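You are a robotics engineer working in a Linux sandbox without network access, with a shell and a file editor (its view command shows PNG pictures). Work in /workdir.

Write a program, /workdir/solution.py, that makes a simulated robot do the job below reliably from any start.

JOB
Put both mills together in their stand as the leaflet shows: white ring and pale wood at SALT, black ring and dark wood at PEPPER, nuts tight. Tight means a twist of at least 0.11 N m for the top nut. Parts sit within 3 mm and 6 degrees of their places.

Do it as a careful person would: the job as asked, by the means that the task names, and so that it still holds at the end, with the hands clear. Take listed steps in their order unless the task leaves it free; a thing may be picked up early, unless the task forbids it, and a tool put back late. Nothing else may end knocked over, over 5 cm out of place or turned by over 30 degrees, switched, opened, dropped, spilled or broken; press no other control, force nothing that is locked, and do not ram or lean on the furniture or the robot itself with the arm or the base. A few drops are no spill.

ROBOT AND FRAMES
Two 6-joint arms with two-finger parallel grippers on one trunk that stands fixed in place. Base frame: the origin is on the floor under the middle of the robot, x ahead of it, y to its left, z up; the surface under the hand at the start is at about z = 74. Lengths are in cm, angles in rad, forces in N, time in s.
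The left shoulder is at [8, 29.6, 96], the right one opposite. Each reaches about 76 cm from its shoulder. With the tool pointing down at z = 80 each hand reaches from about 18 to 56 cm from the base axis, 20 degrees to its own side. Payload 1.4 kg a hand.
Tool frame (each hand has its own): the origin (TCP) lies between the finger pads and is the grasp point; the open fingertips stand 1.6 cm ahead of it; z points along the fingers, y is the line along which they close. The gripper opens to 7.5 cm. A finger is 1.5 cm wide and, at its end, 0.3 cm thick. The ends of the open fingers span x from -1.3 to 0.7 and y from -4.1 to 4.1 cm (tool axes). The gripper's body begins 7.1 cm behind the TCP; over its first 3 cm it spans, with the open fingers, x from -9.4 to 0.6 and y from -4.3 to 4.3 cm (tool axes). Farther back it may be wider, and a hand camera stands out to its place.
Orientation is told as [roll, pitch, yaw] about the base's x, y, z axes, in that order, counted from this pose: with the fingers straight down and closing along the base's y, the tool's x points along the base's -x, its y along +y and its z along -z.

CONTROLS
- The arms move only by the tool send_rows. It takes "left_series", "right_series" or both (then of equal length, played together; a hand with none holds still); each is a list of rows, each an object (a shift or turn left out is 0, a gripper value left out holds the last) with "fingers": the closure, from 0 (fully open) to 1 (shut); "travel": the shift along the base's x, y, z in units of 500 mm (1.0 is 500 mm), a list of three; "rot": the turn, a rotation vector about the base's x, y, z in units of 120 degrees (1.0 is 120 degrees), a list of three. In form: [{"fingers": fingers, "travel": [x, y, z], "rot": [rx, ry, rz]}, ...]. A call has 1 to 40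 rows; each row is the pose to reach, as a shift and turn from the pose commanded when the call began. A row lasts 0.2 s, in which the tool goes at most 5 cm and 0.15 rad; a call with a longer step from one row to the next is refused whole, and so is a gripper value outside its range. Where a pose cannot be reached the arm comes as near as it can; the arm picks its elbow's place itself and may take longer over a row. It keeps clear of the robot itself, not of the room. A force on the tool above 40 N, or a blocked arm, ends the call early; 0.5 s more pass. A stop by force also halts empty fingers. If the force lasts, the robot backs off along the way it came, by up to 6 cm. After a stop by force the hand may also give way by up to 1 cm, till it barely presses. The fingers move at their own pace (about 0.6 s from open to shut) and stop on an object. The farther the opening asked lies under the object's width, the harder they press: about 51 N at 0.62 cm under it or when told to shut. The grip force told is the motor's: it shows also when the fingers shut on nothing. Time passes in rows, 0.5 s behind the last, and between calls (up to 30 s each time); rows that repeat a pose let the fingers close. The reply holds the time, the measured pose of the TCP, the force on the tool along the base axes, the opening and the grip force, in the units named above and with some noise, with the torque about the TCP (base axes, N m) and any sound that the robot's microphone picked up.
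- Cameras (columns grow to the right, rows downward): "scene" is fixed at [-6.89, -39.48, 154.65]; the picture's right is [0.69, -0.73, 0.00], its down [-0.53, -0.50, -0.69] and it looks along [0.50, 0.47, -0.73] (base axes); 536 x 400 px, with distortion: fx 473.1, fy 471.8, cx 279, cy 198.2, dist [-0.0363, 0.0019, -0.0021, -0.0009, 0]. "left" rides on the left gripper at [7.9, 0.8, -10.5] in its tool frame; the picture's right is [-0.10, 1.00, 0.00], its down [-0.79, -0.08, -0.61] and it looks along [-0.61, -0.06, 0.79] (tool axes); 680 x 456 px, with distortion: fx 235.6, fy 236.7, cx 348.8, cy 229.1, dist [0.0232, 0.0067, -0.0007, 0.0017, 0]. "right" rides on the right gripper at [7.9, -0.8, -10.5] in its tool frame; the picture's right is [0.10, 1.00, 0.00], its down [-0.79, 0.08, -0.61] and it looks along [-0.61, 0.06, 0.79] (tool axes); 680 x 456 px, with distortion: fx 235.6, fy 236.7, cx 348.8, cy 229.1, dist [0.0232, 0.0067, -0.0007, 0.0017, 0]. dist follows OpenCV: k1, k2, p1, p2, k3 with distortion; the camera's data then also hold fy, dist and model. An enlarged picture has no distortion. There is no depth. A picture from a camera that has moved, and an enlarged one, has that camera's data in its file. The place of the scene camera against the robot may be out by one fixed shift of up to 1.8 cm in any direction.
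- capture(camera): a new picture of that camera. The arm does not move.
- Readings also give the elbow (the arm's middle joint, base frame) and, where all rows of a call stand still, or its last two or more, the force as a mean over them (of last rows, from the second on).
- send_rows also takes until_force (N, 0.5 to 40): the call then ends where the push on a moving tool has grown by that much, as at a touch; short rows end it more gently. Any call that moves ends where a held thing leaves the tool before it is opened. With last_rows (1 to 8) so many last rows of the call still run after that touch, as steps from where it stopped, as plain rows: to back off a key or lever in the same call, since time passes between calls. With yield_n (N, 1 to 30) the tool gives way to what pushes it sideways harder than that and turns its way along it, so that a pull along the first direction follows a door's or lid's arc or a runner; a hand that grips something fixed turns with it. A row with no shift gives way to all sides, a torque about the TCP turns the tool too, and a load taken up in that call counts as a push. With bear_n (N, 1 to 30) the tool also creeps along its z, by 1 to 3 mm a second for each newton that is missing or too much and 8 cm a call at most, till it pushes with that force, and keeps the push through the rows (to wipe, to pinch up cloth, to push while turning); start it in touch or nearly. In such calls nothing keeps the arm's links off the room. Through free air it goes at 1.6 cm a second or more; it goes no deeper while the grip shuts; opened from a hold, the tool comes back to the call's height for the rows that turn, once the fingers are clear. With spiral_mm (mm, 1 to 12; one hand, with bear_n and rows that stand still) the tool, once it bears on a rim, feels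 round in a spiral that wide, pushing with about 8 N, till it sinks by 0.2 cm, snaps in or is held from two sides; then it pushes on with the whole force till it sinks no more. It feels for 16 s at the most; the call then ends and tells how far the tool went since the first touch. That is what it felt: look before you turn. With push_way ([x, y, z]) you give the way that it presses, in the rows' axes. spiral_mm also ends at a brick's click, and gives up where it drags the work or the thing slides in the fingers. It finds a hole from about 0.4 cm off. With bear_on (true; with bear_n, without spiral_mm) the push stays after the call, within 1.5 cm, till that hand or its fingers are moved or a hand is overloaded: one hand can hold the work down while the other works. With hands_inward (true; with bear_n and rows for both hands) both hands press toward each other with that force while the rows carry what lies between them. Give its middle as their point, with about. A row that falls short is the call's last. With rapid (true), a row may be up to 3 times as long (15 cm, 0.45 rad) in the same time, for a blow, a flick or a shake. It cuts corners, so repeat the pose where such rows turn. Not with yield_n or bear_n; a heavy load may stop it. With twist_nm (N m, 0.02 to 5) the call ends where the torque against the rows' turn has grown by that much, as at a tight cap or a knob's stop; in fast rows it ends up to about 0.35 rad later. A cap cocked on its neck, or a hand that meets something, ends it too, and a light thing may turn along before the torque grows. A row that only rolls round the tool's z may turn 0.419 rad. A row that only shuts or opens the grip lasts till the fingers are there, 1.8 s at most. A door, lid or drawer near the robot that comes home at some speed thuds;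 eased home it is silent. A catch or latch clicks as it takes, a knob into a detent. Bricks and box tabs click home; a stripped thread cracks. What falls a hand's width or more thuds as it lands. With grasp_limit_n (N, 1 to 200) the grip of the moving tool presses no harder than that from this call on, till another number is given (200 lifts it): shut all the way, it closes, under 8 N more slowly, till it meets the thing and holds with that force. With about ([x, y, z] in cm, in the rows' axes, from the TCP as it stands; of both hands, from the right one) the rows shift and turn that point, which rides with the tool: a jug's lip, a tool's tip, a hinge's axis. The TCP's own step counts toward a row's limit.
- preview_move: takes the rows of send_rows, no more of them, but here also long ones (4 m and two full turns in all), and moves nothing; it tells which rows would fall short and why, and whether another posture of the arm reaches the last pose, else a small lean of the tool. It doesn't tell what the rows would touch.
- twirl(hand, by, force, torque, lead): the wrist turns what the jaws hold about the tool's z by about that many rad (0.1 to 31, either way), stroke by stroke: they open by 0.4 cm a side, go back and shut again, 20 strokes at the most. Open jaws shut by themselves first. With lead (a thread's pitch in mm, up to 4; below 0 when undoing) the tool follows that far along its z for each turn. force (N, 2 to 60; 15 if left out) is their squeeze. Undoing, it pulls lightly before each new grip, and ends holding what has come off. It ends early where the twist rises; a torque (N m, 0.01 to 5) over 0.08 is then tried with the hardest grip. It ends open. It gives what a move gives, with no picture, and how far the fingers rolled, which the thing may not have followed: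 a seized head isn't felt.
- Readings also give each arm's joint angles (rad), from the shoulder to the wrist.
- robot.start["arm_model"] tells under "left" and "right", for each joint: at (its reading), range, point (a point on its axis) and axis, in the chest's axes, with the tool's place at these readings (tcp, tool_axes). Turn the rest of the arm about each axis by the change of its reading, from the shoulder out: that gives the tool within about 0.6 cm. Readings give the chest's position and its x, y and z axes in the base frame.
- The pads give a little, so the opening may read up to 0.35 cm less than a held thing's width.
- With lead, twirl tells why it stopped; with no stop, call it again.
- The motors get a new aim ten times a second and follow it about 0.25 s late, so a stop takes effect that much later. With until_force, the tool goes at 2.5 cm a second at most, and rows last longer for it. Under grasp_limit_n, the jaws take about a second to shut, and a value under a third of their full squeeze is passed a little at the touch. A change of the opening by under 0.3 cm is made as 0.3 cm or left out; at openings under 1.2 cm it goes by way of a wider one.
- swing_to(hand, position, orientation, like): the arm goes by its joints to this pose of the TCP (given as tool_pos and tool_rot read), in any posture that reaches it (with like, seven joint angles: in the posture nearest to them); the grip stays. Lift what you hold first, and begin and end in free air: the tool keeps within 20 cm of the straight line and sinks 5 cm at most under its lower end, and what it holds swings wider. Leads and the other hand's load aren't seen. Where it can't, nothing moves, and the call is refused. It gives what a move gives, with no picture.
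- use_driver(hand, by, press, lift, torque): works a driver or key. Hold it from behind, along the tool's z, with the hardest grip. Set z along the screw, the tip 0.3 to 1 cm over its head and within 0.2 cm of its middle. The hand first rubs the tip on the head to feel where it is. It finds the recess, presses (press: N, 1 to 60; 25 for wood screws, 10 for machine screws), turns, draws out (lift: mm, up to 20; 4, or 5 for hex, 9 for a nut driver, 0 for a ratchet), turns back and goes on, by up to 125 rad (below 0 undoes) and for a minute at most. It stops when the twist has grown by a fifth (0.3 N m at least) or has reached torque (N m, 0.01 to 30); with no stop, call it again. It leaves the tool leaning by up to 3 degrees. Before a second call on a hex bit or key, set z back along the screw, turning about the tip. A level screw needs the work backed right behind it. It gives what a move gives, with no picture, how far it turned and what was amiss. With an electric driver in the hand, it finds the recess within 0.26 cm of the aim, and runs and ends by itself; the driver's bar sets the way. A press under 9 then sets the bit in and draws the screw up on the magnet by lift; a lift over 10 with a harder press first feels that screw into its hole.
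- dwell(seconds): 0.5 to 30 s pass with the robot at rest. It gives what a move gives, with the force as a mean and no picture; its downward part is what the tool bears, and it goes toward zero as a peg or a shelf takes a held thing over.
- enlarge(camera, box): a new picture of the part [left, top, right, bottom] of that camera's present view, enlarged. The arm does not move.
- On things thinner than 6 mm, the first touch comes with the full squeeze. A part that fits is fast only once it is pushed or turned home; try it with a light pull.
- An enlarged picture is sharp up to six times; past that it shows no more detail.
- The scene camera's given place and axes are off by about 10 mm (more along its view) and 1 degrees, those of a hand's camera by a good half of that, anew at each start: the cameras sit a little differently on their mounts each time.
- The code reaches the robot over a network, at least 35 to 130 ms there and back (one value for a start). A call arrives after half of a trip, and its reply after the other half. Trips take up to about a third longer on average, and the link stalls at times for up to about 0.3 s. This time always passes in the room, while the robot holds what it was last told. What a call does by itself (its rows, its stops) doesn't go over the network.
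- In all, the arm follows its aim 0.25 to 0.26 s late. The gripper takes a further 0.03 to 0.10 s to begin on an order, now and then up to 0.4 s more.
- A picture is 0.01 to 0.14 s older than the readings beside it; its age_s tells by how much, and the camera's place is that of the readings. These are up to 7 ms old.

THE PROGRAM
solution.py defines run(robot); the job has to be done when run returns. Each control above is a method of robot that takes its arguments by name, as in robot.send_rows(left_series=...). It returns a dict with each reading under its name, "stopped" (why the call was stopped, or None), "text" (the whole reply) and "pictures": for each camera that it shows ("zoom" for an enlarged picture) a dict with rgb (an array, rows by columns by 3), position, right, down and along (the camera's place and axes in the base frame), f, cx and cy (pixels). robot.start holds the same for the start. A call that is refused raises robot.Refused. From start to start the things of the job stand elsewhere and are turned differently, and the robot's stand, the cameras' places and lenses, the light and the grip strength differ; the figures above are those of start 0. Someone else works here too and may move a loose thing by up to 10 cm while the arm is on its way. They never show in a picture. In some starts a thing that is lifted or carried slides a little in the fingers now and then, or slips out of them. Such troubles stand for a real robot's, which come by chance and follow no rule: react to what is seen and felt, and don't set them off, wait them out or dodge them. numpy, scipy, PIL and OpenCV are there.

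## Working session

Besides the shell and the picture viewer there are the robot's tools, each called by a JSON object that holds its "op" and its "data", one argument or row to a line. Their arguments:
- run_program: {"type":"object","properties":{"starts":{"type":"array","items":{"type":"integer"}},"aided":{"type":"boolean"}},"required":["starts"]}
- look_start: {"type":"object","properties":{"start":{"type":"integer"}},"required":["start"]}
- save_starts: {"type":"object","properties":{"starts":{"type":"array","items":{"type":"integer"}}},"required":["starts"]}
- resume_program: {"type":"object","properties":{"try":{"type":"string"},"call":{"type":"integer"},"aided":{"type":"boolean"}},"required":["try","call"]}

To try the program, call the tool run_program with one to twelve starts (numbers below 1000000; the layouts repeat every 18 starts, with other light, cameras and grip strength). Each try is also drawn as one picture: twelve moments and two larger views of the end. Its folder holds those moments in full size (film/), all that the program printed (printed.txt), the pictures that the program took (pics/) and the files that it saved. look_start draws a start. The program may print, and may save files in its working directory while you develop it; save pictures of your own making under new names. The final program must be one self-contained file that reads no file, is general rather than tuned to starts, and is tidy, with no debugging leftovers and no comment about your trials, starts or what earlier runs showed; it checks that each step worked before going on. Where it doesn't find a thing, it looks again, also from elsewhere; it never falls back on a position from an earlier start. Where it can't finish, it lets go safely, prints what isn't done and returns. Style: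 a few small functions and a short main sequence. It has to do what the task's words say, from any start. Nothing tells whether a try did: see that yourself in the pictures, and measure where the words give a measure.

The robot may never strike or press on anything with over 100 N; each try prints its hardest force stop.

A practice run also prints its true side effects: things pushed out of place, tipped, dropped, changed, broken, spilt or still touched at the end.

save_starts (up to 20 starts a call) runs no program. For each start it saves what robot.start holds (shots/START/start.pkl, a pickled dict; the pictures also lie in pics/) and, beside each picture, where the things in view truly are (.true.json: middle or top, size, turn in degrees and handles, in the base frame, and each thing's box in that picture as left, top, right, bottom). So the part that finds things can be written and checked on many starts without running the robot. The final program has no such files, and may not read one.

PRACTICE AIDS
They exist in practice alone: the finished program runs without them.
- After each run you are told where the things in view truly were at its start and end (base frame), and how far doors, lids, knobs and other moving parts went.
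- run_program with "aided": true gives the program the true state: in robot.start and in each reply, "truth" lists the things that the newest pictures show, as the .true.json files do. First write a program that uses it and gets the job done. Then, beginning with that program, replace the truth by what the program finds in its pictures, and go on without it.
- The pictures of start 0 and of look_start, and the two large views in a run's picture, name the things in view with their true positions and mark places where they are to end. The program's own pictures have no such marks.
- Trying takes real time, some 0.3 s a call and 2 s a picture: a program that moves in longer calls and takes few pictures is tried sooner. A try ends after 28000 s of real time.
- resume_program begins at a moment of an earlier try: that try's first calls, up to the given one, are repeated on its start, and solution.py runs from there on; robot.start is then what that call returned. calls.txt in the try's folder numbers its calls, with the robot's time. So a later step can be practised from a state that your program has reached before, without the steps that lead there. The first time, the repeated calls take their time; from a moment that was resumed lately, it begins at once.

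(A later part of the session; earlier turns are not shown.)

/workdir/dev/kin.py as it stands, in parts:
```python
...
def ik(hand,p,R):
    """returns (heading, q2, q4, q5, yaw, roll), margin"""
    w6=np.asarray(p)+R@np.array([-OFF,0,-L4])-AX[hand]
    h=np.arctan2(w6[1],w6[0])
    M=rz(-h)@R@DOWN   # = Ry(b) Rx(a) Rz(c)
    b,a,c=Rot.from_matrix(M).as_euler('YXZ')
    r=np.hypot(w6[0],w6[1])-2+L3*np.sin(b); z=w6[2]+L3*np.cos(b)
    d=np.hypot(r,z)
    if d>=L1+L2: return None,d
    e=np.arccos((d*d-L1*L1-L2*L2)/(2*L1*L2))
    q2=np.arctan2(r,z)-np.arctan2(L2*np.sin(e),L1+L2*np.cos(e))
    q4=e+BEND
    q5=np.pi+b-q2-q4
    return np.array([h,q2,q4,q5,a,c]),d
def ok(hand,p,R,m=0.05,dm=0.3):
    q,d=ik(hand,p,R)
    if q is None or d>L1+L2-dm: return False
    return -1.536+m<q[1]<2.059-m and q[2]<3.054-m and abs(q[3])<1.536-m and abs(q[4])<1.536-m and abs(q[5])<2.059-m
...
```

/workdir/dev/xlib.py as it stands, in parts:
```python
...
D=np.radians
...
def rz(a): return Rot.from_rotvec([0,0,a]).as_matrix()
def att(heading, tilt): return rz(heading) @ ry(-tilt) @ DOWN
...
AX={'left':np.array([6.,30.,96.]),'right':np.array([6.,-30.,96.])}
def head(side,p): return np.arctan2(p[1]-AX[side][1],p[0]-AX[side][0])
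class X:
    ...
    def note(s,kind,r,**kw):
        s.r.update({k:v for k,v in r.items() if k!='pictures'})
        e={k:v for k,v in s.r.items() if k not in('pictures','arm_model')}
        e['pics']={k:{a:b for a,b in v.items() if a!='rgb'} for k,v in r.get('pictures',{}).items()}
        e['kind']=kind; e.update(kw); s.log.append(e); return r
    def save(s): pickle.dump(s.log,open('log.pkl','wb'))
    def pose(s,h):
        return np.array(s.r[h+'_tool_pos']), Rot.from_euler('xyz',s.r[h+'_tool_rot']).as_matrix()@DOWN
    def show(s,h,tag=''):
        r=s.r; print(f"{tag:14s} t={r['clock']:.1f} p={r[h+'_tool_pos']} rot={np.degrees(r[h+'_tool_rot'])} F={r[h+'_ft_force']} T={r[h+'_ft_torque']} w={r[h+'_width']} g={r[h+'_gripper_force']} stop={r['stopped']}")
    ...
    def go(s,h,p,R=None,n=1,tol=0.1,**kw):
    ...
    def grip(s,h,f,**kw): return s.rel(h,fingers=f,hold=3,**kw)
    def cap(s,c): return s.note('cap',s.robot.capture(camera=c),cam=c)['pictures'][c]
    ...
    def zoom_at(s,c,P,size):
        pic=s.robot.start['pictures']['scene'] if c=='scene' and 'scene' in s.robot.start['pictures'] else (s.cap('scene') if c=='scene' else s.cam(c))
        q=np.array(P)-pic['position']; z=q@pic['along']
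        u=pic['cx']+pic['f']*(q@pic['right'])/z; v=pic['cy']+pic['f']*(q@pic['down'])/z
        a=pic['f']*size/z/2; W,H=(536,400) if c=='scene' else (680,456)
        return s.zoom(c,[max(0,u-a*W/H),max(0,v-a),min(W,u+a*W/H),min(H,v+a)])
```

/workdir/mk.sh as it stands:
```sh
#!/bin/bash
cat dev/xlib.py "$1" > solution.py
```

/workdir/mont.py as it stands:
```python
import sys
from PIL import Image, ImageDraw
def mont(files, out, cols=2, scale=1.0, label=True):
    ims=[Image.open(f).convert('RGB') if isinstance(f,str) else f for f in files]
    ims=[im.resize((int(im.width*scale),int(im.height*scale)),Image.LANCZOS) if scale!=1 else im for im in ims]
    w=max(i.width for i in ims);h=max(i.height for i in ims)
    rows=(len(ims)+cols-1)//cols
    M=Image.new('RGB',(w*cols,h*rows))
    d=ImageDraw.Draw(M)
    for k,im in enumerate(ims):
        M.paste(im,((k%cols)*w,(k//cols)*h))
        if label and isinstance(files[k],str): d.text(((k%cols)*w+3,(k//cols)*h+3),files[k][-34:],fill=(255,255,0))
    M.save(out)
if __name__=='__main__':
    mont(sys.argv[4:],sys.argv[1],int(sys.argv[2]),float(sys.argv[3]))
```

{"op": "run_program", "data": {
  "starts": [0],
  "aided": true
}}

```text
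start 0: the program ran to its end; ended at 40 s after 59 calls; force stops 0; side effects: none; picture: runs/003_start0/film.png
truly, at the start (base frame, cm): mill stand middle [53.9, 17.4, 75.0], turned 95.0 degrees; mill spindle middle [34.2, 9.6, 81.6], turned -161.0 degrees; grinding ring middle [32.5, -3.5, 74.8], turned -136.0 degrees; mill barrel middle [43.7, 49.2, 78.9], turned -53.0 degrees; mill head middle [50.2, 0.6, 76.2], turned -24.0 degrees; mill spindle middle [65.5, 23.5, 81.6], turned -20.0 degrees; grinding ring middle [43.0, 35.9, 74.8], turned -87.0 degrees; mill barrel middle [68.7, 8.8, 78.9], turned 97.0 degrees; mill head middle [37.2, 27.6, 76.2], turned -93.0 degrees; top nut middle [55.3, 39.5, 74.9], turned -169.0 degrees; top nut middle [52.1, -22.0, 74.9], turned 95.0 degrees
truly, at the end (base frame, cm): mill stand middle [53.9, 17.4, 75.0], turned 95.0 degrees; mill spindle middle [34.2, 9.6, 81.6], turned -161.0 degrees; grinding ring middle [32.5, -3.5, 74.8], turned -136.0 degrees; mill barrel middle [43.7, 49.2, 78.9], turned -53.0 degrees; mill head middle [50.2, 0.6, 76.2], turned -24.0 degrees; mill spindle middle [65.5, 23.5, 81.6], turned -20.0 degrees; grinding ring middle [43.0, 35.9, 74.8], turned -87.0 degrees; mill barrel middle [68.7, 8.8, 78.9], turned 97.0 degrees; mill head middle [37.2, 27.6, 76.2], turned -93.0 degrees; top nut middle [55.3, 39.5, 74.9], turned -169.0 degrees; top nut middle [52.1, -22.0, 74.9], turned 95.0 degrees; mills leaflet middle [83.2, 10.5, 87.3], turned -89.0 degrees
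=7.5 g=0.1 stop=None
+z0.1          t=27.3 p=[29.43, -10.33, 81.41] rot=[  0.52 -37.82  70.47] F=[2.5, 0.5, 0.2] T=[0.0, 0.02, 0.03] w=7.5 g=0.0 stop=None
+z0.1          t=28.1 p=[29.43, -10.33, 81.58] rot=[  0.4  -37.93  70.65] F=[1.6, 0.6, -1.6] T=[0.01, -0.05, 0.0] w=7.5 g=0.1 stop=None
+z0.1          t=28.8 p=[29.37, -10.34, 81.68] rot=[  0.52 -37.82  70.53] F=[1.9, 0.8, -0.1] T=[0.01, -0.04, 0.03] w=7.5 g=0.1 stop=None
+z0.1          t=29.6 p=[29.32, -10.39, 81.75] rot=[  0.52 -37.82  70.53] F=[2.2, 0.6, -1.9] T=[-0.02, -0.06, 0.01] w=7.5 g=0.0 stop=None
+z0.1          t=30.3 p=[29.32, -10.39, 81.74] rot=[  0.52 -37.82  70.53] F=[1.5, 0.8, -1.2] T=[0.02, -0.04, 0.03] w=7.5 g=0.0 stop=None
+z0.1          t=31.1 p=[29.19, -10.3, 81.79] rot=[  0.69 -37.7   70.42] F=[1.8, 0.3, -1.3] T=[0.03, -0.07, -0.01] w=7.5 g=0.0 stop=None
+z0.1          t=31.8 p=[29.19, -10.3, 81.79] rot=[  0.69 -37.7   70.42] F=[1.2, -0.4, -1.1] T=[0.03, -0.02, 0.01] w=7.5 g=0.1 stop=None
+z0.1          t=32.6 p=[29.13, -10.28, 81.81] rot=[  0.92 -37.7   70.3 ] F=[2.2, -0.5, -1.6] T=[0.02, -0.03, 0.02] w=7.5 g=0.0 stop=None
-z0.1          t=33.3 p=[29.14, -10.33, 81.82] rot=[  0.92 -37.7   70.3 ] F=[1.2, 0.6, -1.2] T=[0.01, -0.03, 0.01] w=7.5 g=0.0 stop=None
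-z0.1          t=34.1 p=[29.17, -10.36, 81.82] rot=[  0.92 -37.7   70.19] F=[0.0, 0.1, -1.2] T=[0.03, -0.03, 0.04] w=7.5 g=0.0 stop=None
-z0.1          t=34.8 p=[29.15, -10.33, 81.82] rot=[  0.92 -37.7   70.19] F=[1.2, 0.6, -0.4] T=[0.0, 0.01, 0.0] w=7.5 g=0.0 stop=None
-z0.1          t=35.6 p=[29.18, -10.34, 81.81] rot=[  0.8  -37.7   70.19] F=[1.0, -0.3, -0.3] T=[-0.03, 0.07, 0.02] w=7.5 g=0.1 stop=None
-z0.1          t=36.3 p=[29.25, -10.35, 81.81] rot=[  0.57 -37.99  70.42] F=[-0.1, 0.4, 1.8] T=[-0.04, 0.03, -0.01] w=7.5 g=0.1 stop=None
-z0.1          t=37.1 p=[29.3, -10.23, 81.78] rot=[  0.4  -38.1   70.47] F=[-0.1, 0.1, 1.7] T=[-0.02, 0.05, -0.01] w=7.5 g=0.0 stop=None
-z0.1          t=37.8 p=[29.3, -10.24, 81.78] rot=[  0.4  -38.1   70.47] F=[0.0, -0.3, 1.5] T=[0.02, 0.03, 0.01] w=7.5 g=0.1 stop=None
-z0.1          t=38.6 p=[29.34, -10.22, 81.65] rot=[  0.4  -38.22  70.47] F=[0.1, 0.1, 1.8] T=[0.01, 0.04, 0.02] w=7.5 g=0.0 stop=None
-z0.1          t=39.3 p=[29.37, -10.22, 81.58] rot=[  0.4  -38.22  70.47] F=[0.1, 0.5, 1.4] T=[0.0, 0.04, 0.0] w=7.5 g=0.1 stop=None
-z0.1          t=40.1 p=[29.21, -10.22, 81.37] rot=[  0.4  -38.22  70.59] F=[0.6, -0.2, 1.6] T=[-0.01, 0.05, 0.02] w=7.5 g=0.1 stop=None
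real 27.800122022628784
```

```bash
cd /workdir; R=runs/003_start0; head -54 $R/printed.txt | cut -c1-170; ls $R $R/pics | grep -v json | tr '\n' ' '; head -5 $R/calls.txt; python3 mont.py tmp/a.png 3 0.8 $(ls $R/pics/*.png | tail -12)
```

```text
start          t=0.0 p=[31.04, 24.22, 96.19] rot=[-0.29  0.    0.  ] F=[0.4, -0.3, -0.2] T=[-0.03, 0.01, 0.0] w=7.5 g=0.0 stop=None
a              t=2.0 p=[49.9, 20.24, 98.51] rot=[  0.   -10.43 -14.61] F=[-0.2, 0.2, -1.0] T=[0.02, 0.0, 0.05] w=7.5 g=0.1 stop=None
clock: 2.0
left_tool_pos: [49.9, 20.24, 98.51]
left_tool_rot: [0.0, -0.182, -0.255]
left_ft_force: [-0.2, 0.2, -1.0]
left_ft_torque: [0.02, 0.0, 0.05]
left_width: 7.5
left_gripper_force: 0.1
left_joint angles: [0.22, 0.826, 0.0, 0.62, 1.515, 1.566, -0.035]
left_elbow: [26.91, 25.29, 113.9]
right_tool_pos: [29.12, -41.34, 99.2]
right_tool_rot: [-0.009, 0.011, 0.0]
right_ft_force: [-0.7, -0.1, -0.6]
right_ft_torque: [-0.02, -0.02, 0.0]
right_width: 7.5
right_gripper_force: 0.0
right_joint angles: [-0.384, 0.103, 0.0, 1.672, 1.372, 1.583, -0.384]
right_elbow: [10.39, -31.8, 122.31]
left joints allow a turn about the tool's z of: [2.094, -2.094]
chest position: [0.0, 0.0, 96.0]
chest axes: [[1.0, 0.0, 0.0], [0.0, 1.0, 0.0], [0.0, 0.0, 1.0]]
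dict_keys([])
a2             t=2.7 p=[50.06, 20.14, 98.14] rot=[  0.   -10.31 -14.78] F=[0.0, -0.7, 0.5] T=[0.04, 0.04, 0.01] w=7.5 g=0.1 stop=None
a3             t=3.5 p=[49.99, 19.94, 97.9] rot=[  0.   -10.03 -15.41] F=[0.3, 0.4, 1.7] T=[-0.01, 0.01, 0.03] w=7.5 g=0.1 stop=None
a4             t=4.2 p=[50.05, 19.93, 97.83] rot=[  0.    -9.68 -15.3 ] F=[-3.3, 1.3, -1.4] T=[0.0, 0.03, 0.03] w=7.5 g=0.1 stop=None
b              t=6.6 p=[48.0, 20.66, 95.04] rot=[  0.    -2.18 -15.01] F=[2.7, -0.6, 1.3] T=[-0.02, 0.03, 0.01] w=7.5 g=0.1 stop=None
c              t=9.9 p=[31.96, -20.03, 95.9] rot=[  0.11 -29.74  50.02] F=[2.1, 0.1, 2.3] T=[-0.04, -0.01, 0.0] w=7.5 g=0.0 stop=None
d              t=12.5 p=[29.89, -9.91, 81.96] rot=[ -0.11 -37.99  70.65] F=[1.1, 0.9, 1.1] T=[-0.04, 0.02, -0.02] w=7.5 g=0.1 stop=None
+x0.1          t=13.6 p=[29.87, -10.01, 81.81] rot=[  0.   -37.99  70.53] F=[-0.1, 0.7, 1.6] T=[0.0, 0.01, -0.04] w=7.5 g=0.1 stop=None
+x0.1          t=14.4 p=[29.87, -10.01, 81.81] rot=[  0.   -37.99  70.53] F=[0.2, 1.0, 0.9] T=[-0.02, 0.04, -0.04] w=7.5 g=0.0 stop=None
+x0.1          t=15.3 p=[29.92, -10.13, 81.78] rot=[  0.   -37.93  70.47] F=[-0.3, 0.5, 2.2] T=[-0.1, 0.03, -0.06] w=7.5 g=0.0 stop=None
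+x0.1          t=16.1 p=[29.9, -10.19, 81.59] rot=[  0.17 -37.7   70.42] F=[-1.0, 0.0, 2.0] T=[-0.04, 0.04, -0.04] w=7.5 g=0.1 stop=None
+x0.1          t=16.8 p=[29.99, -10.31, 81.62] rot=[  0.11 -37.82  70.42] F=[-0.9, 1.0, 0.8] T=[-0.01, 0.0, -0.05] w=7.5 g=0.0 stop=None
+x0.1          t=17.6 p=[30.0, -10.33, 81.44] rot=[  0.17 -37.7   70.42] F=[-2.1, 0.4, 1.0] T=[-0.02, -0.02, -0.03] w=7.5 g=0.0 stop=None
+x0.1          t=18.3 p=[30.04, -10.36, 81.37] rot=[  0.29 -37.59  70.42] F=[-2.3, -0.3, -0.3] T=[-0.07, 0.02, -0.06] w=7.5 g=0.0 stop=None
+x0.1          t=19.1 p=[30.1, -10.43, 81.38] rot=[  0.29 -37.7   70.42] F=[-0.9, 0.0, 0.1] T=[0.02, -0.04, -0.02] w=7.5 g=0.1 stop=None
-x0.1          t=19.8 p=[30.06, -10.4, 81.34] rot=[  0.29 -37.7   70.42] F=[-1.7, -0.7, 1.1] T=[-0.02, 0.03, -0.02] w=7.5 g=0.0 stop=None
-x0.1          t=20.6 p=[30.01, -10.37, 81.36] rot=[  0.29 -37.7   70.47] F=[-0.5, 0.4, 0.4] T=[-0.05, 0.0, -0.04] w=7.5 g=0.1 stop=None
-x0.1          t=21.3 p=[29.97, -10.32, 81.37] rot=[  0.29 -37.7   70.59] F=[2.5, 0.4, -0.6] T=[-0.03, -0.04, 0.06] w=7.5 g=0.1 stop=None
-x0.1          t=22.1 p=[29.94, -10.31, 81.36] rot=[  0.4  -37.7   70.47] F=[0.0, -0.4, -0.4] T=[0.01, 0.01, -0.02] w=7.5 g=0.1 stop=None
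-x0.1          t=22.8 p=[29.71, -10.3, 81.24] rot=[  0.63 -37.59  70.42] F=[1.4, -1.0, -1.0] T=[0.01, -0.01, 0.01] w=7.5 g=0.2 stop=None
-x0.1          t=23.6 p=[29.57, -10.33, 81.17] rot=[  0.69 -37.47  70.3 ] F=[2.7, 0.1, -0.3] T=[-0.01, 0.03, 0.03] w=7.5 g=0.0 stop=None
-x0.1          t=24.3 p=[29.59, -10.33, 81.21] rot=[  0.69 -37.47  70.36] F=[2.4, 0.2, -0.2] T=[-0.02, 0.02, 0.04] w=7.5 g=0.1 stop=None
-x0.1          t=25.1 p=[29.55, -10.31, 81.26] rot=[  0.57 -37.59  70.42] F=[1.7, 0.5, -1.0] T=[0.02, 0.01, 0.0] w=7.5 g=0.1 stop=None
-x0.1          t=25.8 p=[29.42, -10.3, 81.24] rot=[  0.8  -37.59  70.3 ] F=[3.0, 0.7, -2.7] T=[-0.02, -0.01, 0.06] w=7.5 g=0.0 stop=None
-x0.1          t=26.6 p=[29.4, -10.36, 81.31] rot=[  0.69 -37.59  70.42] F=[2.4, 0.5, -0.9] T=[0.01, -0.04, 0.01] w=7.5 g=0.1 stop=None
+z0.1          t=27.3 p=[29.43, -10.33, 81.41] rot=[  0.52 -37.82  70.47] F=[2.5, 0.5, 0.2] T=[0.0, 0.02, 0.03] w=7.5 g=0.0 stop=None
+z0.1          t=28.1 p=[29.43, -10.33, 81.58] rot=[  0.4  -37.93  70.65] F=[1.6, 0.6, -1.6] T=[0.01, -0.05, 0.0] w=7.5 g=0.1 stop=None
+z0.1          t=28.8 p=[29.37, -10.34, 81.68] rot=[  0.52 -37.82  70.53] F=[1.9, 0.8, -0.1] T=[0.01, -0.04, 0.03] w=7.5 g=0.1 stop=None
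+z0.1          t=29.6 p=[29.32, -10.39, 81.75] rot=[  0.52 -37.82  70.53] F=[2.2, 0.6, -1.9] T=[-0.02, -0.06, 0.01] w=7.5 g=0.0 stop=None
+z0.1          t=30.3 p=[29.32, -10.39, 81.74] rot=[  0.52 -37.82  70.53] F=[1.5, 0.8, -1.2] T=[0.02, -0.04, 0.03] w=7.5 g=0.0 stop=None
+z0.1          t=31.1 p=[29.19, -10.3, 81.79] rot=[  0.69 -37.7   70.42] F=[1.8, 0.3, -1.3] T=[0.03, -0.07, -0.01] w=7.5 g=0.0 stop=None
+z0.1          t=31.8 p=[29.19, -10.3, 81.79] rot=[  0.69 -37.7   70.42] F=[1.2, -0.4, -1.1] T=[0.03, -0.02, 0.01] w=7.5 g=0.1 stop=None
runs/003_start0: calls.txt film film.png log.pkl pics printed.txt solution.py  runs/003_start0/pics: 000_left.png 000_right.png 000_scene.png 005_left.png 010_left.png 011_zoom.png 014_right.png 015_zoom.png 019_right.png 020_zoom.png 021_zoom.png 022_zoom.png 023_zoom.png 024_zoom.png 025_zoom.png 1 2.0 s send_rows
2 2.7 s send_rows
3 3.5 s send_rows
4 4.2 s send_rows
5 4.3 s capture
```

View /workdir/tmp/a.png

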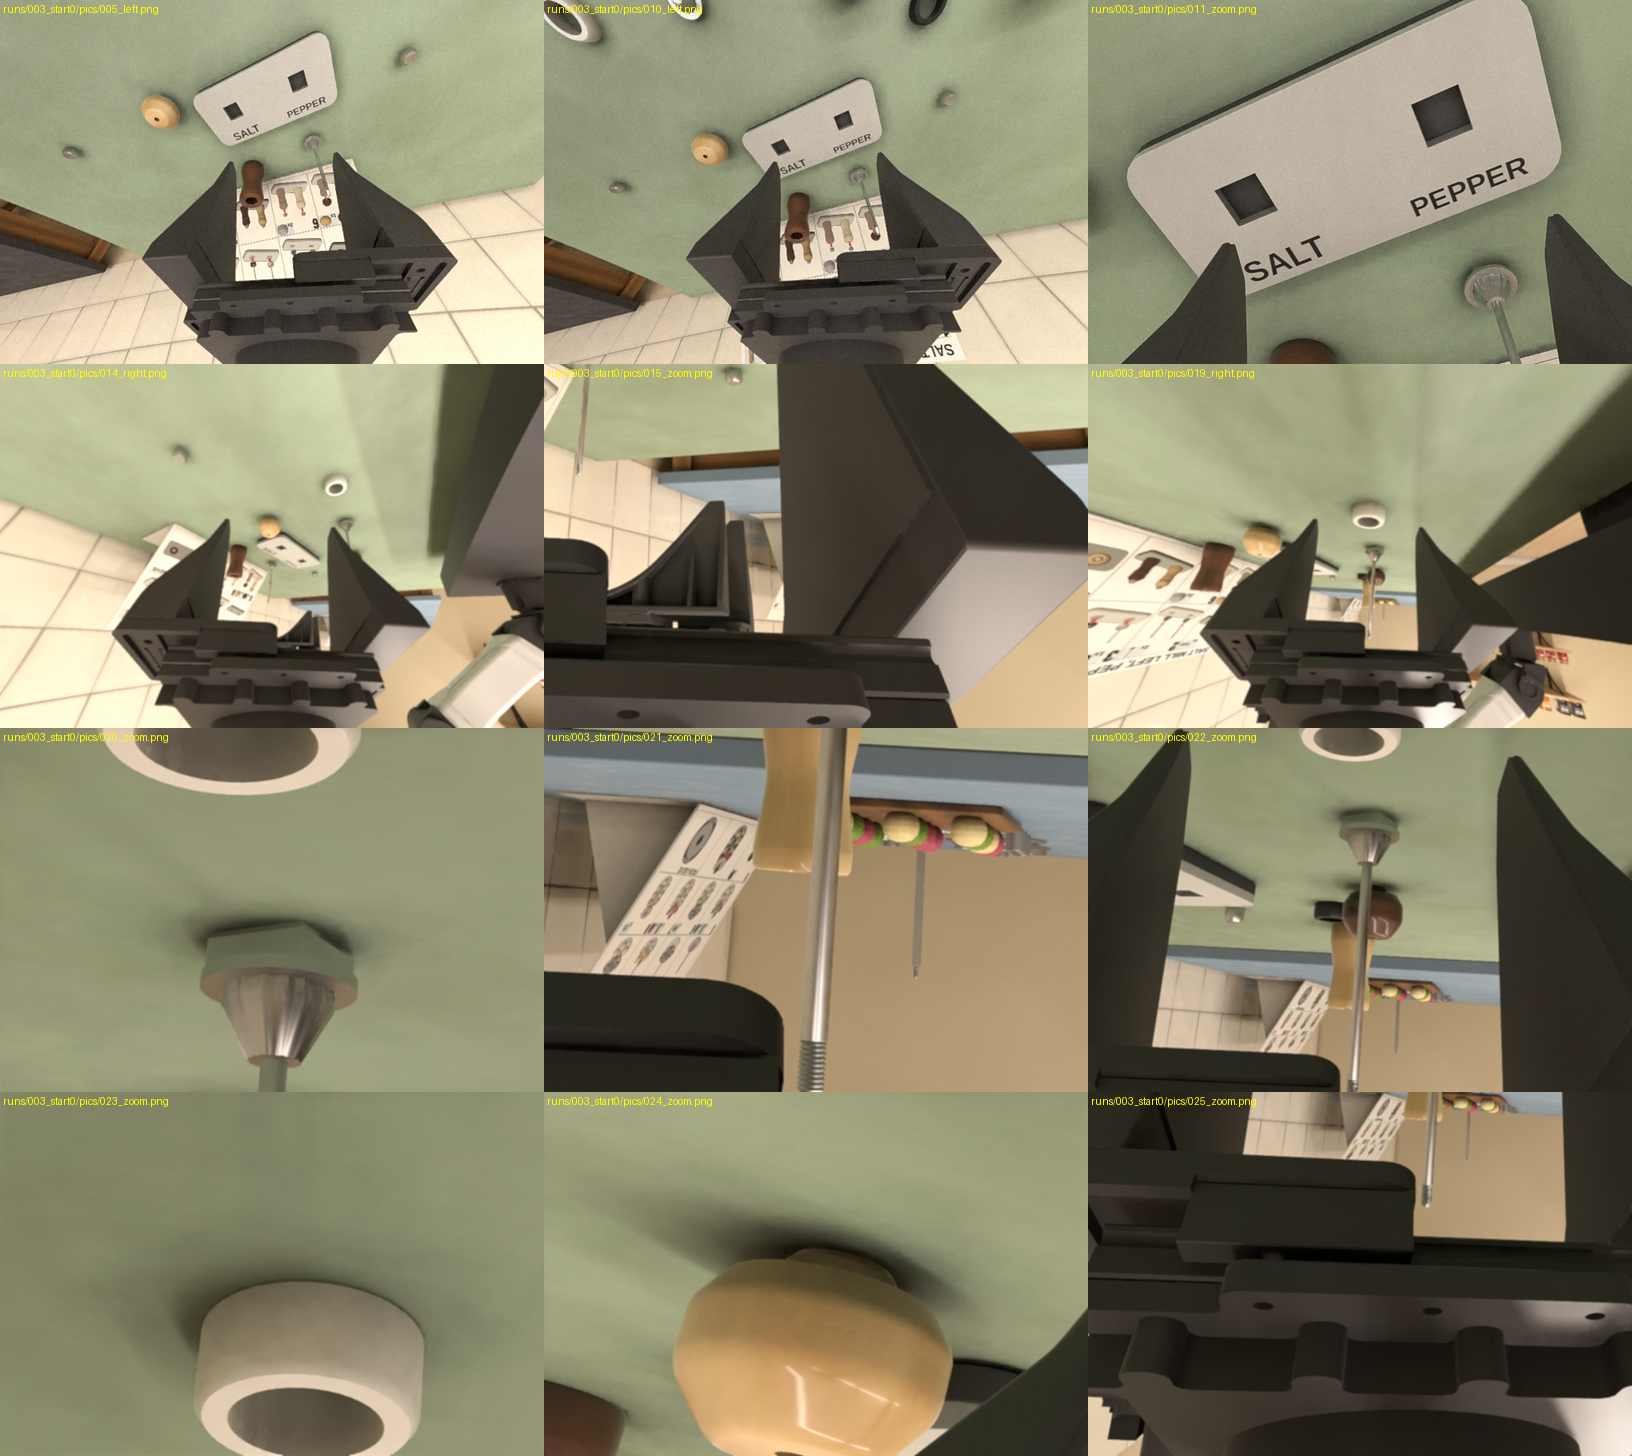

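```bash
cd /workdir; cat > dev/e2.py <<'EOF'
def run(robot):
    x=X(robot); t0=time.time()
    L,Rr='left','right'
    x.go(Rr,[40,-16,95],att(D(60),D(45)),n=2); x.show(Rr,'obs')
    items=[('head',[37.2,27.6],76.8,0,2.2-2.8,8),('ring',[43,35.9],75.9,0,-1,6),('barrel',[43.7,49.2],82.5,0,-4,14),('nut',[55.3,39.5],76.0,10,-1,4),('spindle',[34.2,9.6],86,0,-10,6)]
    for name,xy,z,t,dz,size in items:
        h=head(L,xy); R=att(h,D(t))
        x.go(L,[*xy,95],att(h,D(t+10)),fingers=0.0)
        x.go(L,[*xy,z+6],R,n=2)
        x.go(L,[*xy,z],R,n=3,step=1.5); x.show(L,name+' at')
        x.cap(L)
        x.grip(L,1.0,grasp_limit_n=15); x.show(L,name+' grip')
        x.go(L,[*xy,z+6],R); x.cap(L)
        print([ (t['name'],t['centre'],t['tilt']) for t in x.r['truth'] if name in t['name']])
        x.go(L,[*xy,100],att(h,D(t+15)))
        P=np.array([46,8,100.]) if name!='spindle' else np.array([46,8,106.])
        x.go(L,P,att(D(-60),D(t+30)),n=2); x.show(L,'show')
        x.go(L,P,att(D(-90),D(65)),n=2); x.show(L,'show')
        p,Rt=x.pose(L)
        c=p+Rt@att(0,D(t)).T@[0,0,dz]
        x.zoom_at(Rr,c,size+8)
        x.zoom_at(Rr,c,size+2)
        print([ (t['name'],t['centre'],t['tilt']) for t in x.r['truth'] if name in t['name']], c)
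        x.go(L,P,att(D(-60),D(t+30)))
        x.go(L,[*xy,102],att(h,D(t+15)))
        x.go(L,[*xy,z+4],R,n=2)
        x.go(L,[*xy,z],R,n=2,step=1)
        x.grip(L,0.0)
        x.go(L,[*xy,96],att(h,D(t+10)))
    x.save(); print('real',time.time()-t0)
EOF
./mk.sh dev/e2.py
```

```text
(no output)
```

{"op": "run_program", "data": {
  "starts": [0],
  "aided": true
}}

```text
start 0: the program ran to its end; ended at 164 s after 122 calls; force stops 0; side effects: none; picture: runs/004_start0/film.png
truly, at the start (base frame, cm): mill stand middle [53.9, 17.4, 75.0], turned 95.0 degrees; mill spindle middle [34.2, 9.6, 81.6], turned -161.0 degrees; grinding ring middle [32.5, -3.5, 74.8], turned -136.0 degrees; mill barrel middle [43.7, 49.2, 78.9], turned -53.0 degrees; mill head middle [50.2, 0.6, 76.2], turned -24.0 degrees; mill spindle middle [65.5, 23.5, 81.6], turned -20.0 degrees; grinding ring middle [43.0, 35.9, 74.8], turned -87.0 degrees; mill barrel middle [68.7, 8.8, 78.9], turned 97.0 degrees; mill head middle [37.2, 27.6, 76.2], turned -93.0 degrees; top nut middle [55.3, 39.5, 74.9], turned -169.0 degrees; top nut middle [52.1, -22.0, 74.9], turned 95.0 degrees
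truly, at the end (base frame, cm): mill stand middle [53.9, 17.4, 75.0], turned 95.0 degrees; mill spindle middle [34.8, 9.8, 81.6], turned -161.0 degrees; grinding ring middle [32.5, -3.5, 74.8], turned -136.0 degrees; mill barrel middle [46.8, 52.5, 76.6], turned -53.0 degrees; mill head middle [50.2, 0.6, 76.2], turned -24.0 degrees; mill spindle middle [65.5, 23.5, 81.6], turned -20.0 degrees; grinding ring middle [43.2, 35.9, 74.8], turned -88.0 degrees; mill barrel middle [68.7, 8.8, 78.9], turned 97.0 degrees; mill head middle [37.3, 27.7, 76.2], turned -93.0 degrees; top nut middle [55.4, 39.4, 74.9], turned -167.0 degrees; top nut middle [52.1, -22.0, 74.9], turned 95.0 degrees
     t=48.9 p=[46.19, 8.03, 100.26] rot=[  0.23 -30.48 -60.39] F=[0.3, 0.5, 0.4] T=[0.01, 0.02, 0.04] w=3.72 g=13.3 stop=None
show           t=51.8 p=[45.77, 8.02, 99.74] rot=[ -1.32 -64.92 -88.92] F=[-5.6, -0.3, -0.8] T=[0.04, -0.06, 0.02] w=3.72 g=13.5 stop=None
[('grinding ring', [32.5, -3.5, 74.8], 0), ('grinding ring', [45.4, 6.9, 98.8], 62)] [45.76  7.11 99.32]
barrel at      t=71.6 p=[43.46, 49.1, 82.25] rot=[-0.11  0.4  27.1 ] F=[-3.3, -1.1, 0.2] T=[0.03, -0.03, -0.03] w=7.5 g=0.1 stop=None
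barrel grip    t=75.0 p=[43.65, 49.15, 82.24] rot=[ 0.    0.29 27.22] F=[-0.1, 0.1, 1.2] T=[0.04, 0.02, -0.01] w=4.81 g=13.9 stop=None
[('mill barrel', [43.6, 48.9, 83.4], 1), ('mill barrel', [68.7, 8.8, 78.9], 0)]
show           t=81.8 p=[45.98, 7.9, 100.07] rot=[ -0.29 -30.08 -60.1 ] F=[-1.4, 0.2, -1.5] T=[0.0, 0.05, -0.03] w=4.81 g=13.8 stop=None
show           t=84.5 p=[46.21, 7.99, 99.92] rot=[  0.92 -64.97 -90.41] F=[3.5, -0.4, 0.3] T=[0.05, 0.02, 0.05] w=4.75 g=10.7 stop=None
[('mill barrel', [45.5, 7.3, 96.3], 16), ('mill barrel', [68.7, 8.8, 78.9], 0)] [46.25  4.37 98.23]
nut at         t=104.7 p=[55.05, 39.48, 75.87] rot=[ 0.   -9.63 11.  ] F=[-4.6, -1.3, 1.1] T=[0.05, 0.02, 0.01] w=7.5 g=0.1 stop=None
nut grip       t=109.7 p=[55.25, 39.52, 75.86] rot=[-0.11 -9.91 11.12] F=[-3.9, -0.6, 1.2] T=[0.03, -0.02, -0.03] w=2.08 g=13.7 stop=None
[('top nut', [55.0, 39.2, 79.5], 3)]
show           t=116.3 p=[45.82, 8.2, 100.18] rot=[  0.   -39.94 -60.22] F=[-1.2, 1.0, -0.5] T=[0.0, 0.05, 0.04] w=2.08 g=13.0 stop=None
show           t=118.8 p=[46.03, 7.91, 100.17] rot=[  0.57 -65.2  -91.1 ] F=[-2.8, -1.1, -2.4] T=[0.06, -0.05, 0.04] w=2.08 g=13.0 stop=None
[('top nut', [45.7, 6.9, 99.2], 52)] [46.02  7.09 99.6 ]
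spindle at     t=139.9 p=[34.01, 9.83, 85.68] rot=[  0.17   0.69 -35.98] F=[-2.3, 2.3, -0.2] T=[0.0, -0.04, -0.03] w=7.5 g=0.0 stop=None
spindle grip   t=145.9 p=[34.01, 9.69, 85.78] rot=[ -0.11   0.52 -36.21] F=[-0.1, -0.1, 0.4] T=[0.02, 0.04, 0.02] w=0.55 g=16.2 stop=None
[('mill spindle', [34.8, 9.4, 86.9], 3), ('mill spindle', [65.5, 23.5, 81.6], 0)]
show           t=150.6 p=[45.96, 7.99, 106.04] rot=[ -0.4  -29.91 -59.93] F=[-4.0, 2.3, -5.4] T=[0.04, -0.01, 0.02] w=0.55 g=16.0 stop=None
show           t=153.3 p=[46.0, 8.04, 105.59] rot=[ -0.97 -64.8  -89.09] F=[0.5, 0.3, 1.4] T=[0.1, -0.01, 0.03] w=0.55 g=15.4 stop=None
[('mill spindle', [45.7, 4.2, 103.3], 62), ('mill spindle', [65.5, 23.5, 81.6], 0)] [ 45.97  -1.01 101.33]
real 151.77259397506714
```

```bash
cd /workdir; R=runs/004_start0; head -10 $R/printed.txt | cut -c1-170; python3 mont.py tmp/a.png 3 0.85 $(ls $R/pics/*zoom.png)
```

```text
obs            t=3.5 p=[40.01, -15.96, 95.07] rot=[  0.11 -44.98  59.99] F=[-0.1, -0.1, 0.7] T=[-0.02, 0.04, -0.01] w=7.5 g=0.1 stop=None
head at        t=9.1 p=[37.18, 27.52, 76.76] rot=[ 0.    0.29 -4.3 ] F=[-1.0, 1.0, 1.1] T=[0.01, -0.01, 0.0] w=7.5 g=0.1 stop=None
head grip      t=12.1 p=[37.11, 27.51, 76.59] rot=[ 0.29  0.52 -4.07] F=[-1.7, 0.8, 0.5] T=[0.02, -0.02, -0.02] w=5.17 g=13.1 stop=None
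[('mill head', [50.2, 0.6, 76.2], 0), ('mill head', [36.9, 27.6, 81.5], 1)]
show           t=18.4 p=[45.96, 8.12, 99.76] rot=[ -0.34 -29.62 -59.87] F=[-2.3, 0.8, -1.0] T=[-0.01, 0.02, 0.04] w=5.17 g=13.4 stop=None
show           t=21.1 p=[45.92, 8.06, 99.54] rot=[ -1.2  -64.92 -89.09] F=[-6.4, -0.9, -3.0] T=[0.04, -0.04, 0.09] w=5.17 g=12.7 stop=None
[('mill head', [50.2, 0.6, 76.2], 0), ('mill head', [45.5, 7.5, 98.8], 62)] [45.92  7.52 99.29]
ring at        t=38.3 p=[42.96, 35.97, 75.86] rot=[0.   0.11 9.22] F=[0.7, -0.1, 0.8] T=[0.0, 0.06, 0.02] w=7.46 g=0.1 stop=None
ring grip      t=42.1 p=[42.91, 35.94, 75.82] rot=[0.   0.29 9.  ] F=[-0.6, 0.2, 0.7] T=[0.0, -0.01, 0.0] w=3.72 g=13.6 stop=None
[('grinding ring', [32.5, -3.5, 74.8], 0), ('grinding ring', [42.8, 35.8, 79.8], 1)]
```

View /workdir/tmp/a.png

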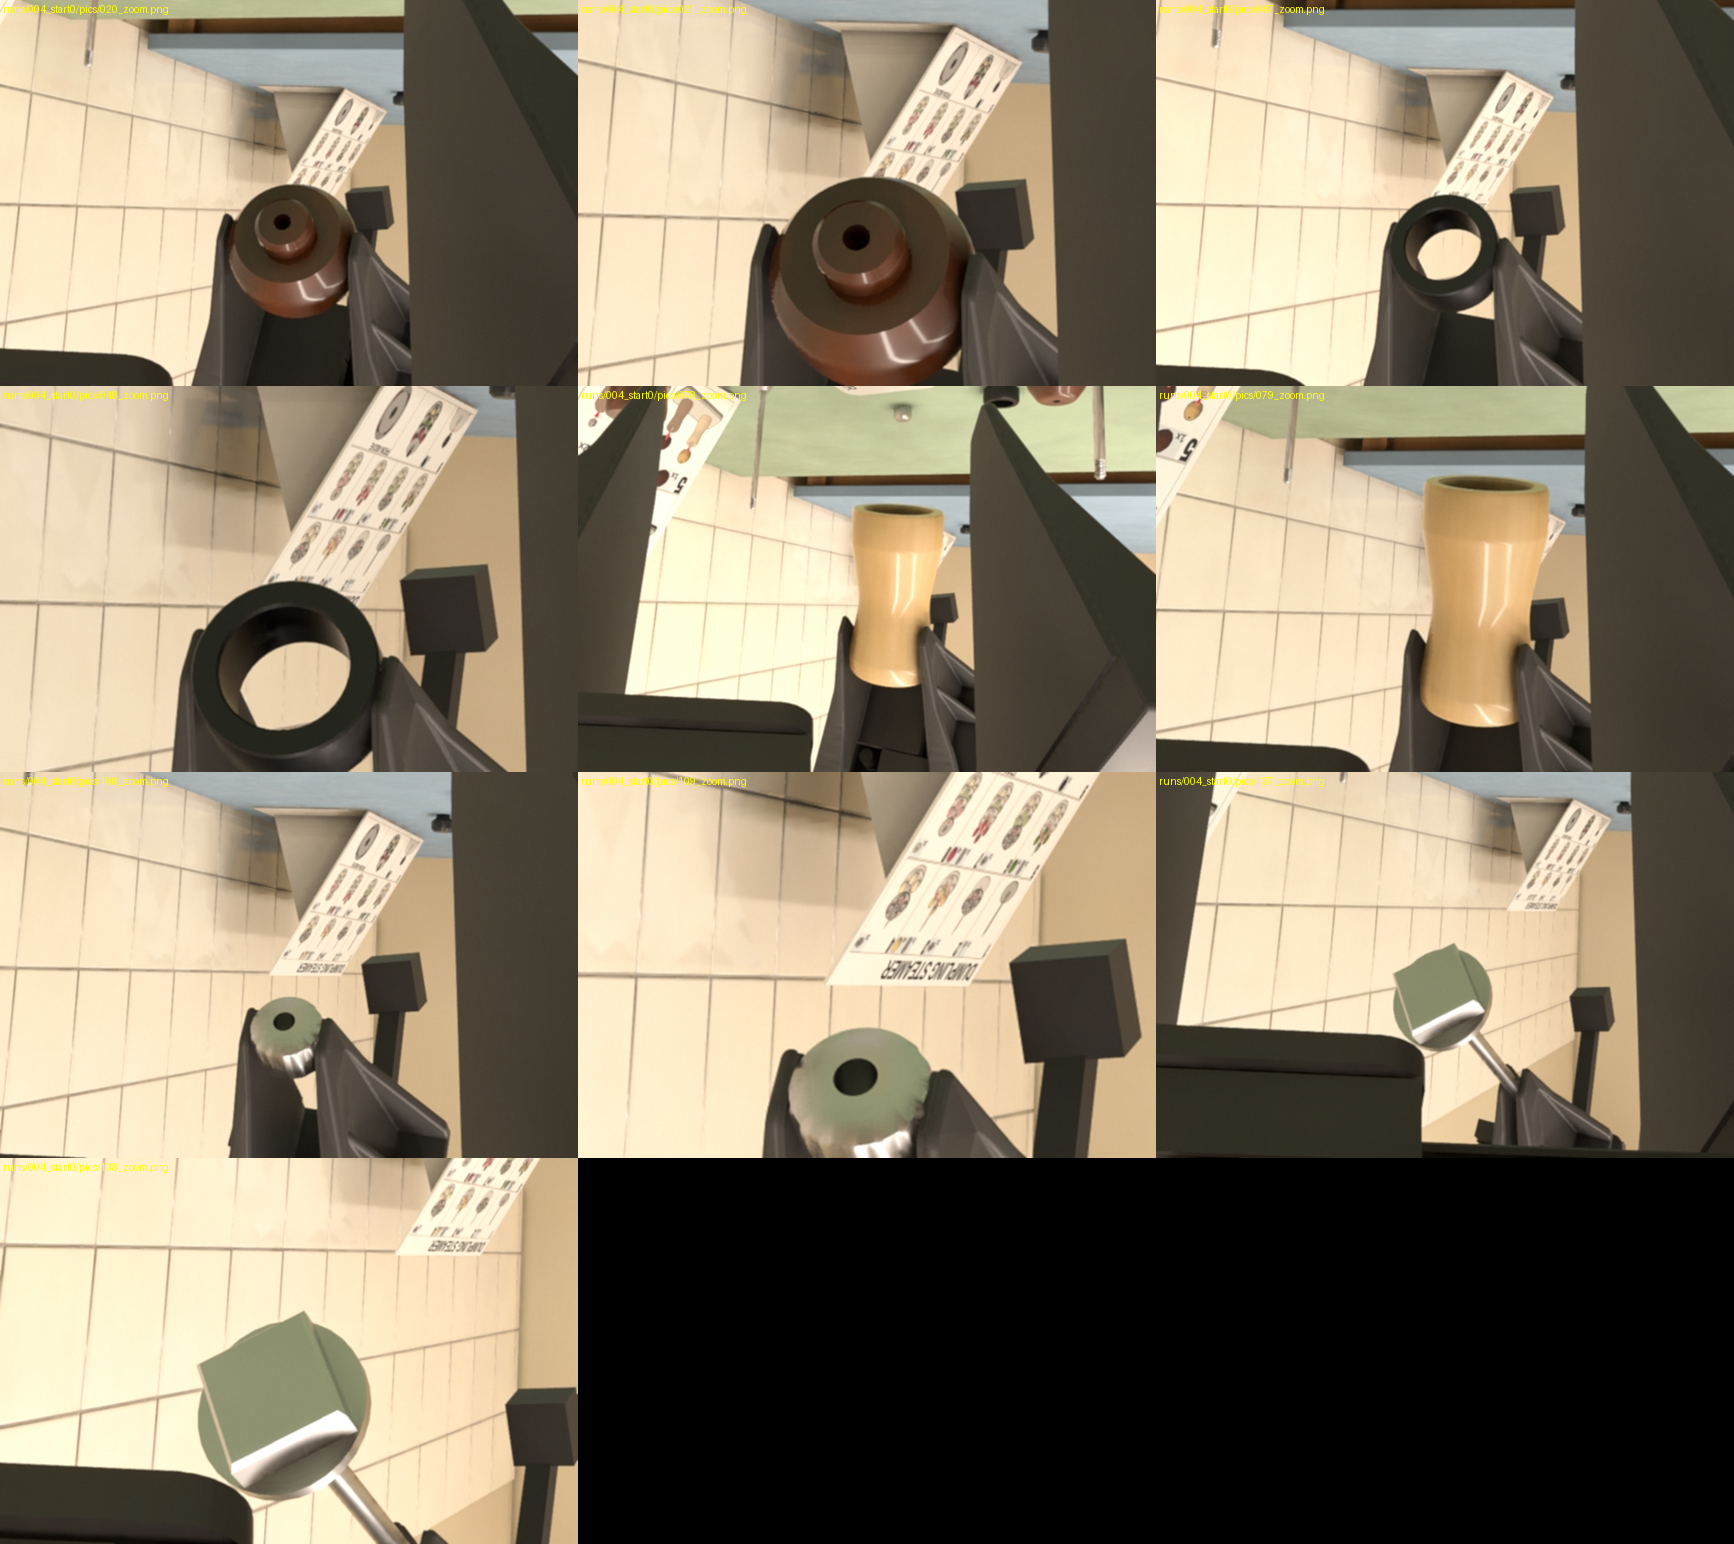

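```bash
cd /workdir; cat > dev/e3.py <<'EOF'
def run(robot):
    x=X(robot); t0=time.time()
    L,Rr='left','right'
    T={}
    for t in robot.start['truth']: T.setdefault(t['name'].split()[-1],[]).append(t)
    S=np.array(T['stand'][0]['centre'])+[0,0,1]
    rng=np.random.default_rng(1)
    for h in (L,Rr):
        p0,R0=x.pose(h)
        hd=head(h,S); u=np.array([np.cos(hd),np.sin(hd),0]); v=np.array([-u[1],u[0],0]); dist=np.linalg.norm((S-AX[h])[:2])
        k=0
        while k<22:
            r=rng.uniform(25,min(dist+3,56)); a=hd+rng.uniform(-0.3,0.3); z=rng.uniform(93,101)
            p=AX[h]*[1,1,0]+[r*np.cos(a),r*np.sin(a),z]
            R=att(a+rng.uniform(-1.0,1.0),D(rng.uniform(-5,40)))@rz(rng.uniform(-.15,.15))
            c=p+R@[7.9,0,-10.5]
            if not ok(h,p,R) or c[2]<94: continue
            q=R.T@(S-c); zz=q@[-.61,0,.79]; dn=q@[-.79,0,-.61]
            if not(-0.72<dn/zz<-0.25 and abs(q[1]/zz)<0.7): continue
            k+=1
            x.go(h,p,R); x.note('dwell',robot.dwell(seconds=0.5))
            x.zoom_at(h,S,24)
        x.go(h,p0,R0,n=2)
    x.save(); print('real',time.time()-t0)
EOF
sed -n '/^L1,L2/,/^if __name__/p' dev/kin.py | grep -v __name__ | sed 's/if d>=L1+L2: return None,d/if d>=L1+L2 or d<5: return None,d/' >> dev/xlib.py
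./mk.sh dev/e3.py
```

```text
(no output)
```

{"op": "run_program", "data": {
  "starts": [0,3,5,8],
  "aided": true
}}

```text
start 0: the program ran to its end; ended at 150 s after 136 calls; force stops 0; side effects: none; picture: runs/005_start0/film.png
truly, at the start (base frame, cm): mill stand middle [53.9, 17.4, 75.0], turned 95.0 degrees; mill spindle middle [34.2, 9.6, 81.6], turned -161.0 degrees; grinding ring middle [32.5, -3.5, 74.8], turned -136.0 degrees; mill barrel middle [43.7, 49.2, 78.9], turned -53.0 degrees; mill head middle [50.2, 0.6, 76.2], turned -24.0 degrees; mill spindle middle [65.5, 23.5, 81.6], turned -20.0 degrees; grinding ring middle [43.0, 35.9, 74.8], turned -87.0 degrees; mill barrel middle [68.7, 8.8, 78.9], turned 97.0 degrees; mill head middle [37.2, 27.6, 76.2], turned -93.0 degrees; top nut middle [55.3, 39.5, 74.9], turned -169.0 degrees; top nut middle [52.1, -22.0, 74.9], turned 95.0 degrees
truly, at the end (base frame, cm): mill stand middle [53.9, 17.4, 75.0], turned 95.0 degrees; mill spindle middle [34.2, 9.6, 81.6], turned -161.0 degrees; grinding ring middle [32.5, -3.5, 74.8], turned -136.0 degrees; mill barrel middle [43.7, 49.2, 78.9], turned -53.0 degrees; mill head middle [50.2, 0.6, 76.2], turned -24.0 degrees; mill spindle middle [65.5, 23.5, 81.6], turned -20.0 degrees; grinding ring middle [43.0, 35.9, 74.8], turned -87.0 degrees; mill barrel middle [68.7, 8.8, 78.9], turned 97.0 degrees; mill head middle [37.2, 27.6, 76.2], turned -93.0 degrees; top nut middle [55.3, 39.5, 74.9], turned -169.0 degrees; top nut middle [52.1, -22.0, 74.9], turned 95.0 degrees
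real 126.75879073143005

start 3: the program ran to its end; ended at 160 s after 136 calls; force stops 0; side effects: none; picture: runs/005_start3/film.png
truly, at the start (base frame, cm): mill stand middle [55.3, 17.3, 75.0], turned -11.0 degrees; mill spindle middle [34.2, 48.5, 81.6], turned 54.0 degrees; grinding ring middle [34.3, 3.6, 74.8], turned 55.0 degrees; mill barrel middle [70.5, 31.6, 78.9], turned -90.0 degrees; mill head middle [51.2, -10.6, 76.2], turned -175.0 degrees; mill spindle middle [39.4, 12.3, 81.6], turned 154.0 degrees; grinding ring middle [37.0, 21.1, 74.8], turned 67.0 degrees; mill barrel middle [49.9, 3.6, 78.9], turned 162.0 degrees; mill head middle [39.0, 30.3, 76.2], turned 89.0 degrees; top nut middle [53.8, 29.9, 74.9], turned 126.0 degrees; top nut middle [62.2, -14.9, 74.9], turned -83.0 degrees
truly, at the end (base frame, cm): mill stand middle [55.3, 17.3, 75.0], turned -11.0 degrees; mill spindle middle [34.2, 48.5, 81.6], turned 54.0 degrees; grinding ring middle [34.3, 3.6, 74.8], turned 55.0 degrees; mill barrel middle [70.5, 31.6, 78.9], turned -90.0 degrees; mill head middle [51.2, -10.6, 76.2], turned -175.0 degrees; mill spindle middle [39.4, 12.3, 81.6], turned 154.0 degrees; grinding ring middle [37.0, 21.1, 74.8], turned 67.0 degrees; mill barrel middle [49.9, 3.6, 78.9], turned 162.0 degrees; mill head middle [39.0, 30.3, 76.2], turned 89.0 degrees; top nut middle [53.8, 29.9, 74.9], turned 126.0 degrees; top nut middle [62.2, -14.9, 74.9], turned -83.0 degrees
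real 132.08588910102844

start 5: the program ran to its end; ended at 163 s after 136 calls; force stops 0; side effects: none; picture: runs/005_start5/film.png
truly, at the start (base frame, cm): mill stand middle [46.3, 6.1, 75.0], turned 168.0 degrees; mill spindle middle [61.5, -6.2, 81.6], turned -88.0 degrees; grinding ring middle [29.7, -2.9, 74.8], turned -74.0 degrees; mill barrel middle [49.9, 39.6, 78.9], turned -132.0 degrees; mill head middle [64.7, 8.9, 76.2], turned -74.0 degrees; mill spindle middle [64.0, -16.7, 81.6], turned -164.0 degrees; grinding ring middle [29.4, 11.7, 74.8], turned 82.0 degrees; mill barrel middle [49.4, -10.7, 78.9], turned -28.0 degrees; mill head middle [49.7, 29.7, 76.2], turned -33.0 degrees; top nut middle [60.2, 31.9, 74.9], turned 139.0 degrees; top nut middle [47.8, -36.1, 74.9], turned 105.0 degrees
truly, at the end (base frame, cm): mill stand middle [46.3, 6.1, 75.0], turned 168.0 degrees; mill spindle middle [61.5, -6.2, 81.6], turned -88.0 degrees; grinding ring middle [29.7, -2.9, 74.8], turned -74.0 degrees; mill barrel middle [49.9, 39.6, 78.9], turned -132.0 degrees; mill head middle [64.7, 8.9, 76.2], turned -74.0 degrees; mill spindle middle [64.0, -16.7, 81.6], turned -164.0 degrees; grinding ring middle [29.4, 11.7, 74.8], turned 82.0 degrees; mill barrel middle [49.4, -10.7, 78.9], turned -28.0 degrees; mill head middle [49.7, 29.7, 76.2], turned -33.0 degrees; top nut middle [60.2, 31.9, 74.9], turned 139.0 degrees; top nut middle [47.8, -36.1, 74.9], turned 105.0 degrees
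real 133.09712529182434

start 8: the program ran to its end; ended at 172 s after 136 calls; force stops 0; side effects: none; picture: runs/005_start8/film.png
truly, at the start (base frame, cm): mill stand middle [54.0, 2.2, 75.0], turned -41.0 degrees; mill spindle middle [49.3, 18.1, 81.6], turned 61.0 degrees; grinding ring middle [35.4, -3.1, 74.8], turned -97.0 degrees; mill barrel middle [54.4, 25.9, 78.9], turned 109.0 degrees; mill head middle [34.2, 13.4, 76.2], turned 78.0 degrees; mill spindle middle [64.2, 26.3, 81.6], turned -110.0 degrees; grinding ring middle [26.8, 16.6, 74.8], turned -65.0 degrees; mill barrel middle [54.2, -31.8, 78.9], turned -160.0 degrees; mill head middle [43.0, 37.1, 76.2], turned 151.0 degrees; top nut middle [70.5, 38.7, 74.9], turned -10.0 degrees; top nut middle [59.0, -18.7, 74.9], turned -114.0 degrees
truly, at the end (base frame, cm): mill stand middle [54.0, 2.2, 75.0], turned -41.0 degrees; mill spindle middle [49.3, 18.1, 81.6], turned 61.0 degrees; grinding ring middle [35.4, -3.1, 74.8], turned -97.0 degrees; mill barrel middle [54.4, 25.9, 78.9], turned 109.0 degrees; mill head middle [34.2, 13.4, 76.2], turned 78.0 degrees; mill spindle middle [64.2, 26.3, 81.6], turned -110.0 degrees; grinding ring middle [26.8, 16.6, 74.8], turned -65.0 degrees; mill barrel middle [54.2, -31.8, 78.9], turned -160.0 degrees; mill head middle [43.0, 37.1, 76.2], turned 151.0 degrees; top nut middle [70.5, 38.7, 74.9], turned -10.0 degrees; top nut middle [59.0, -18.7, 74.9], turned -114.0 degrees
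real 146.83849024772644
```

```bash
cd /workdir; ls runs; python3 mont.py tmp/a.png 6 0.42 $(ls runs/005_start0/pics/*zoom.png | head -36)
```

```text
002_start0
003_start0
004_start0
005_start0
005_start3
005_start5
005_start8
```

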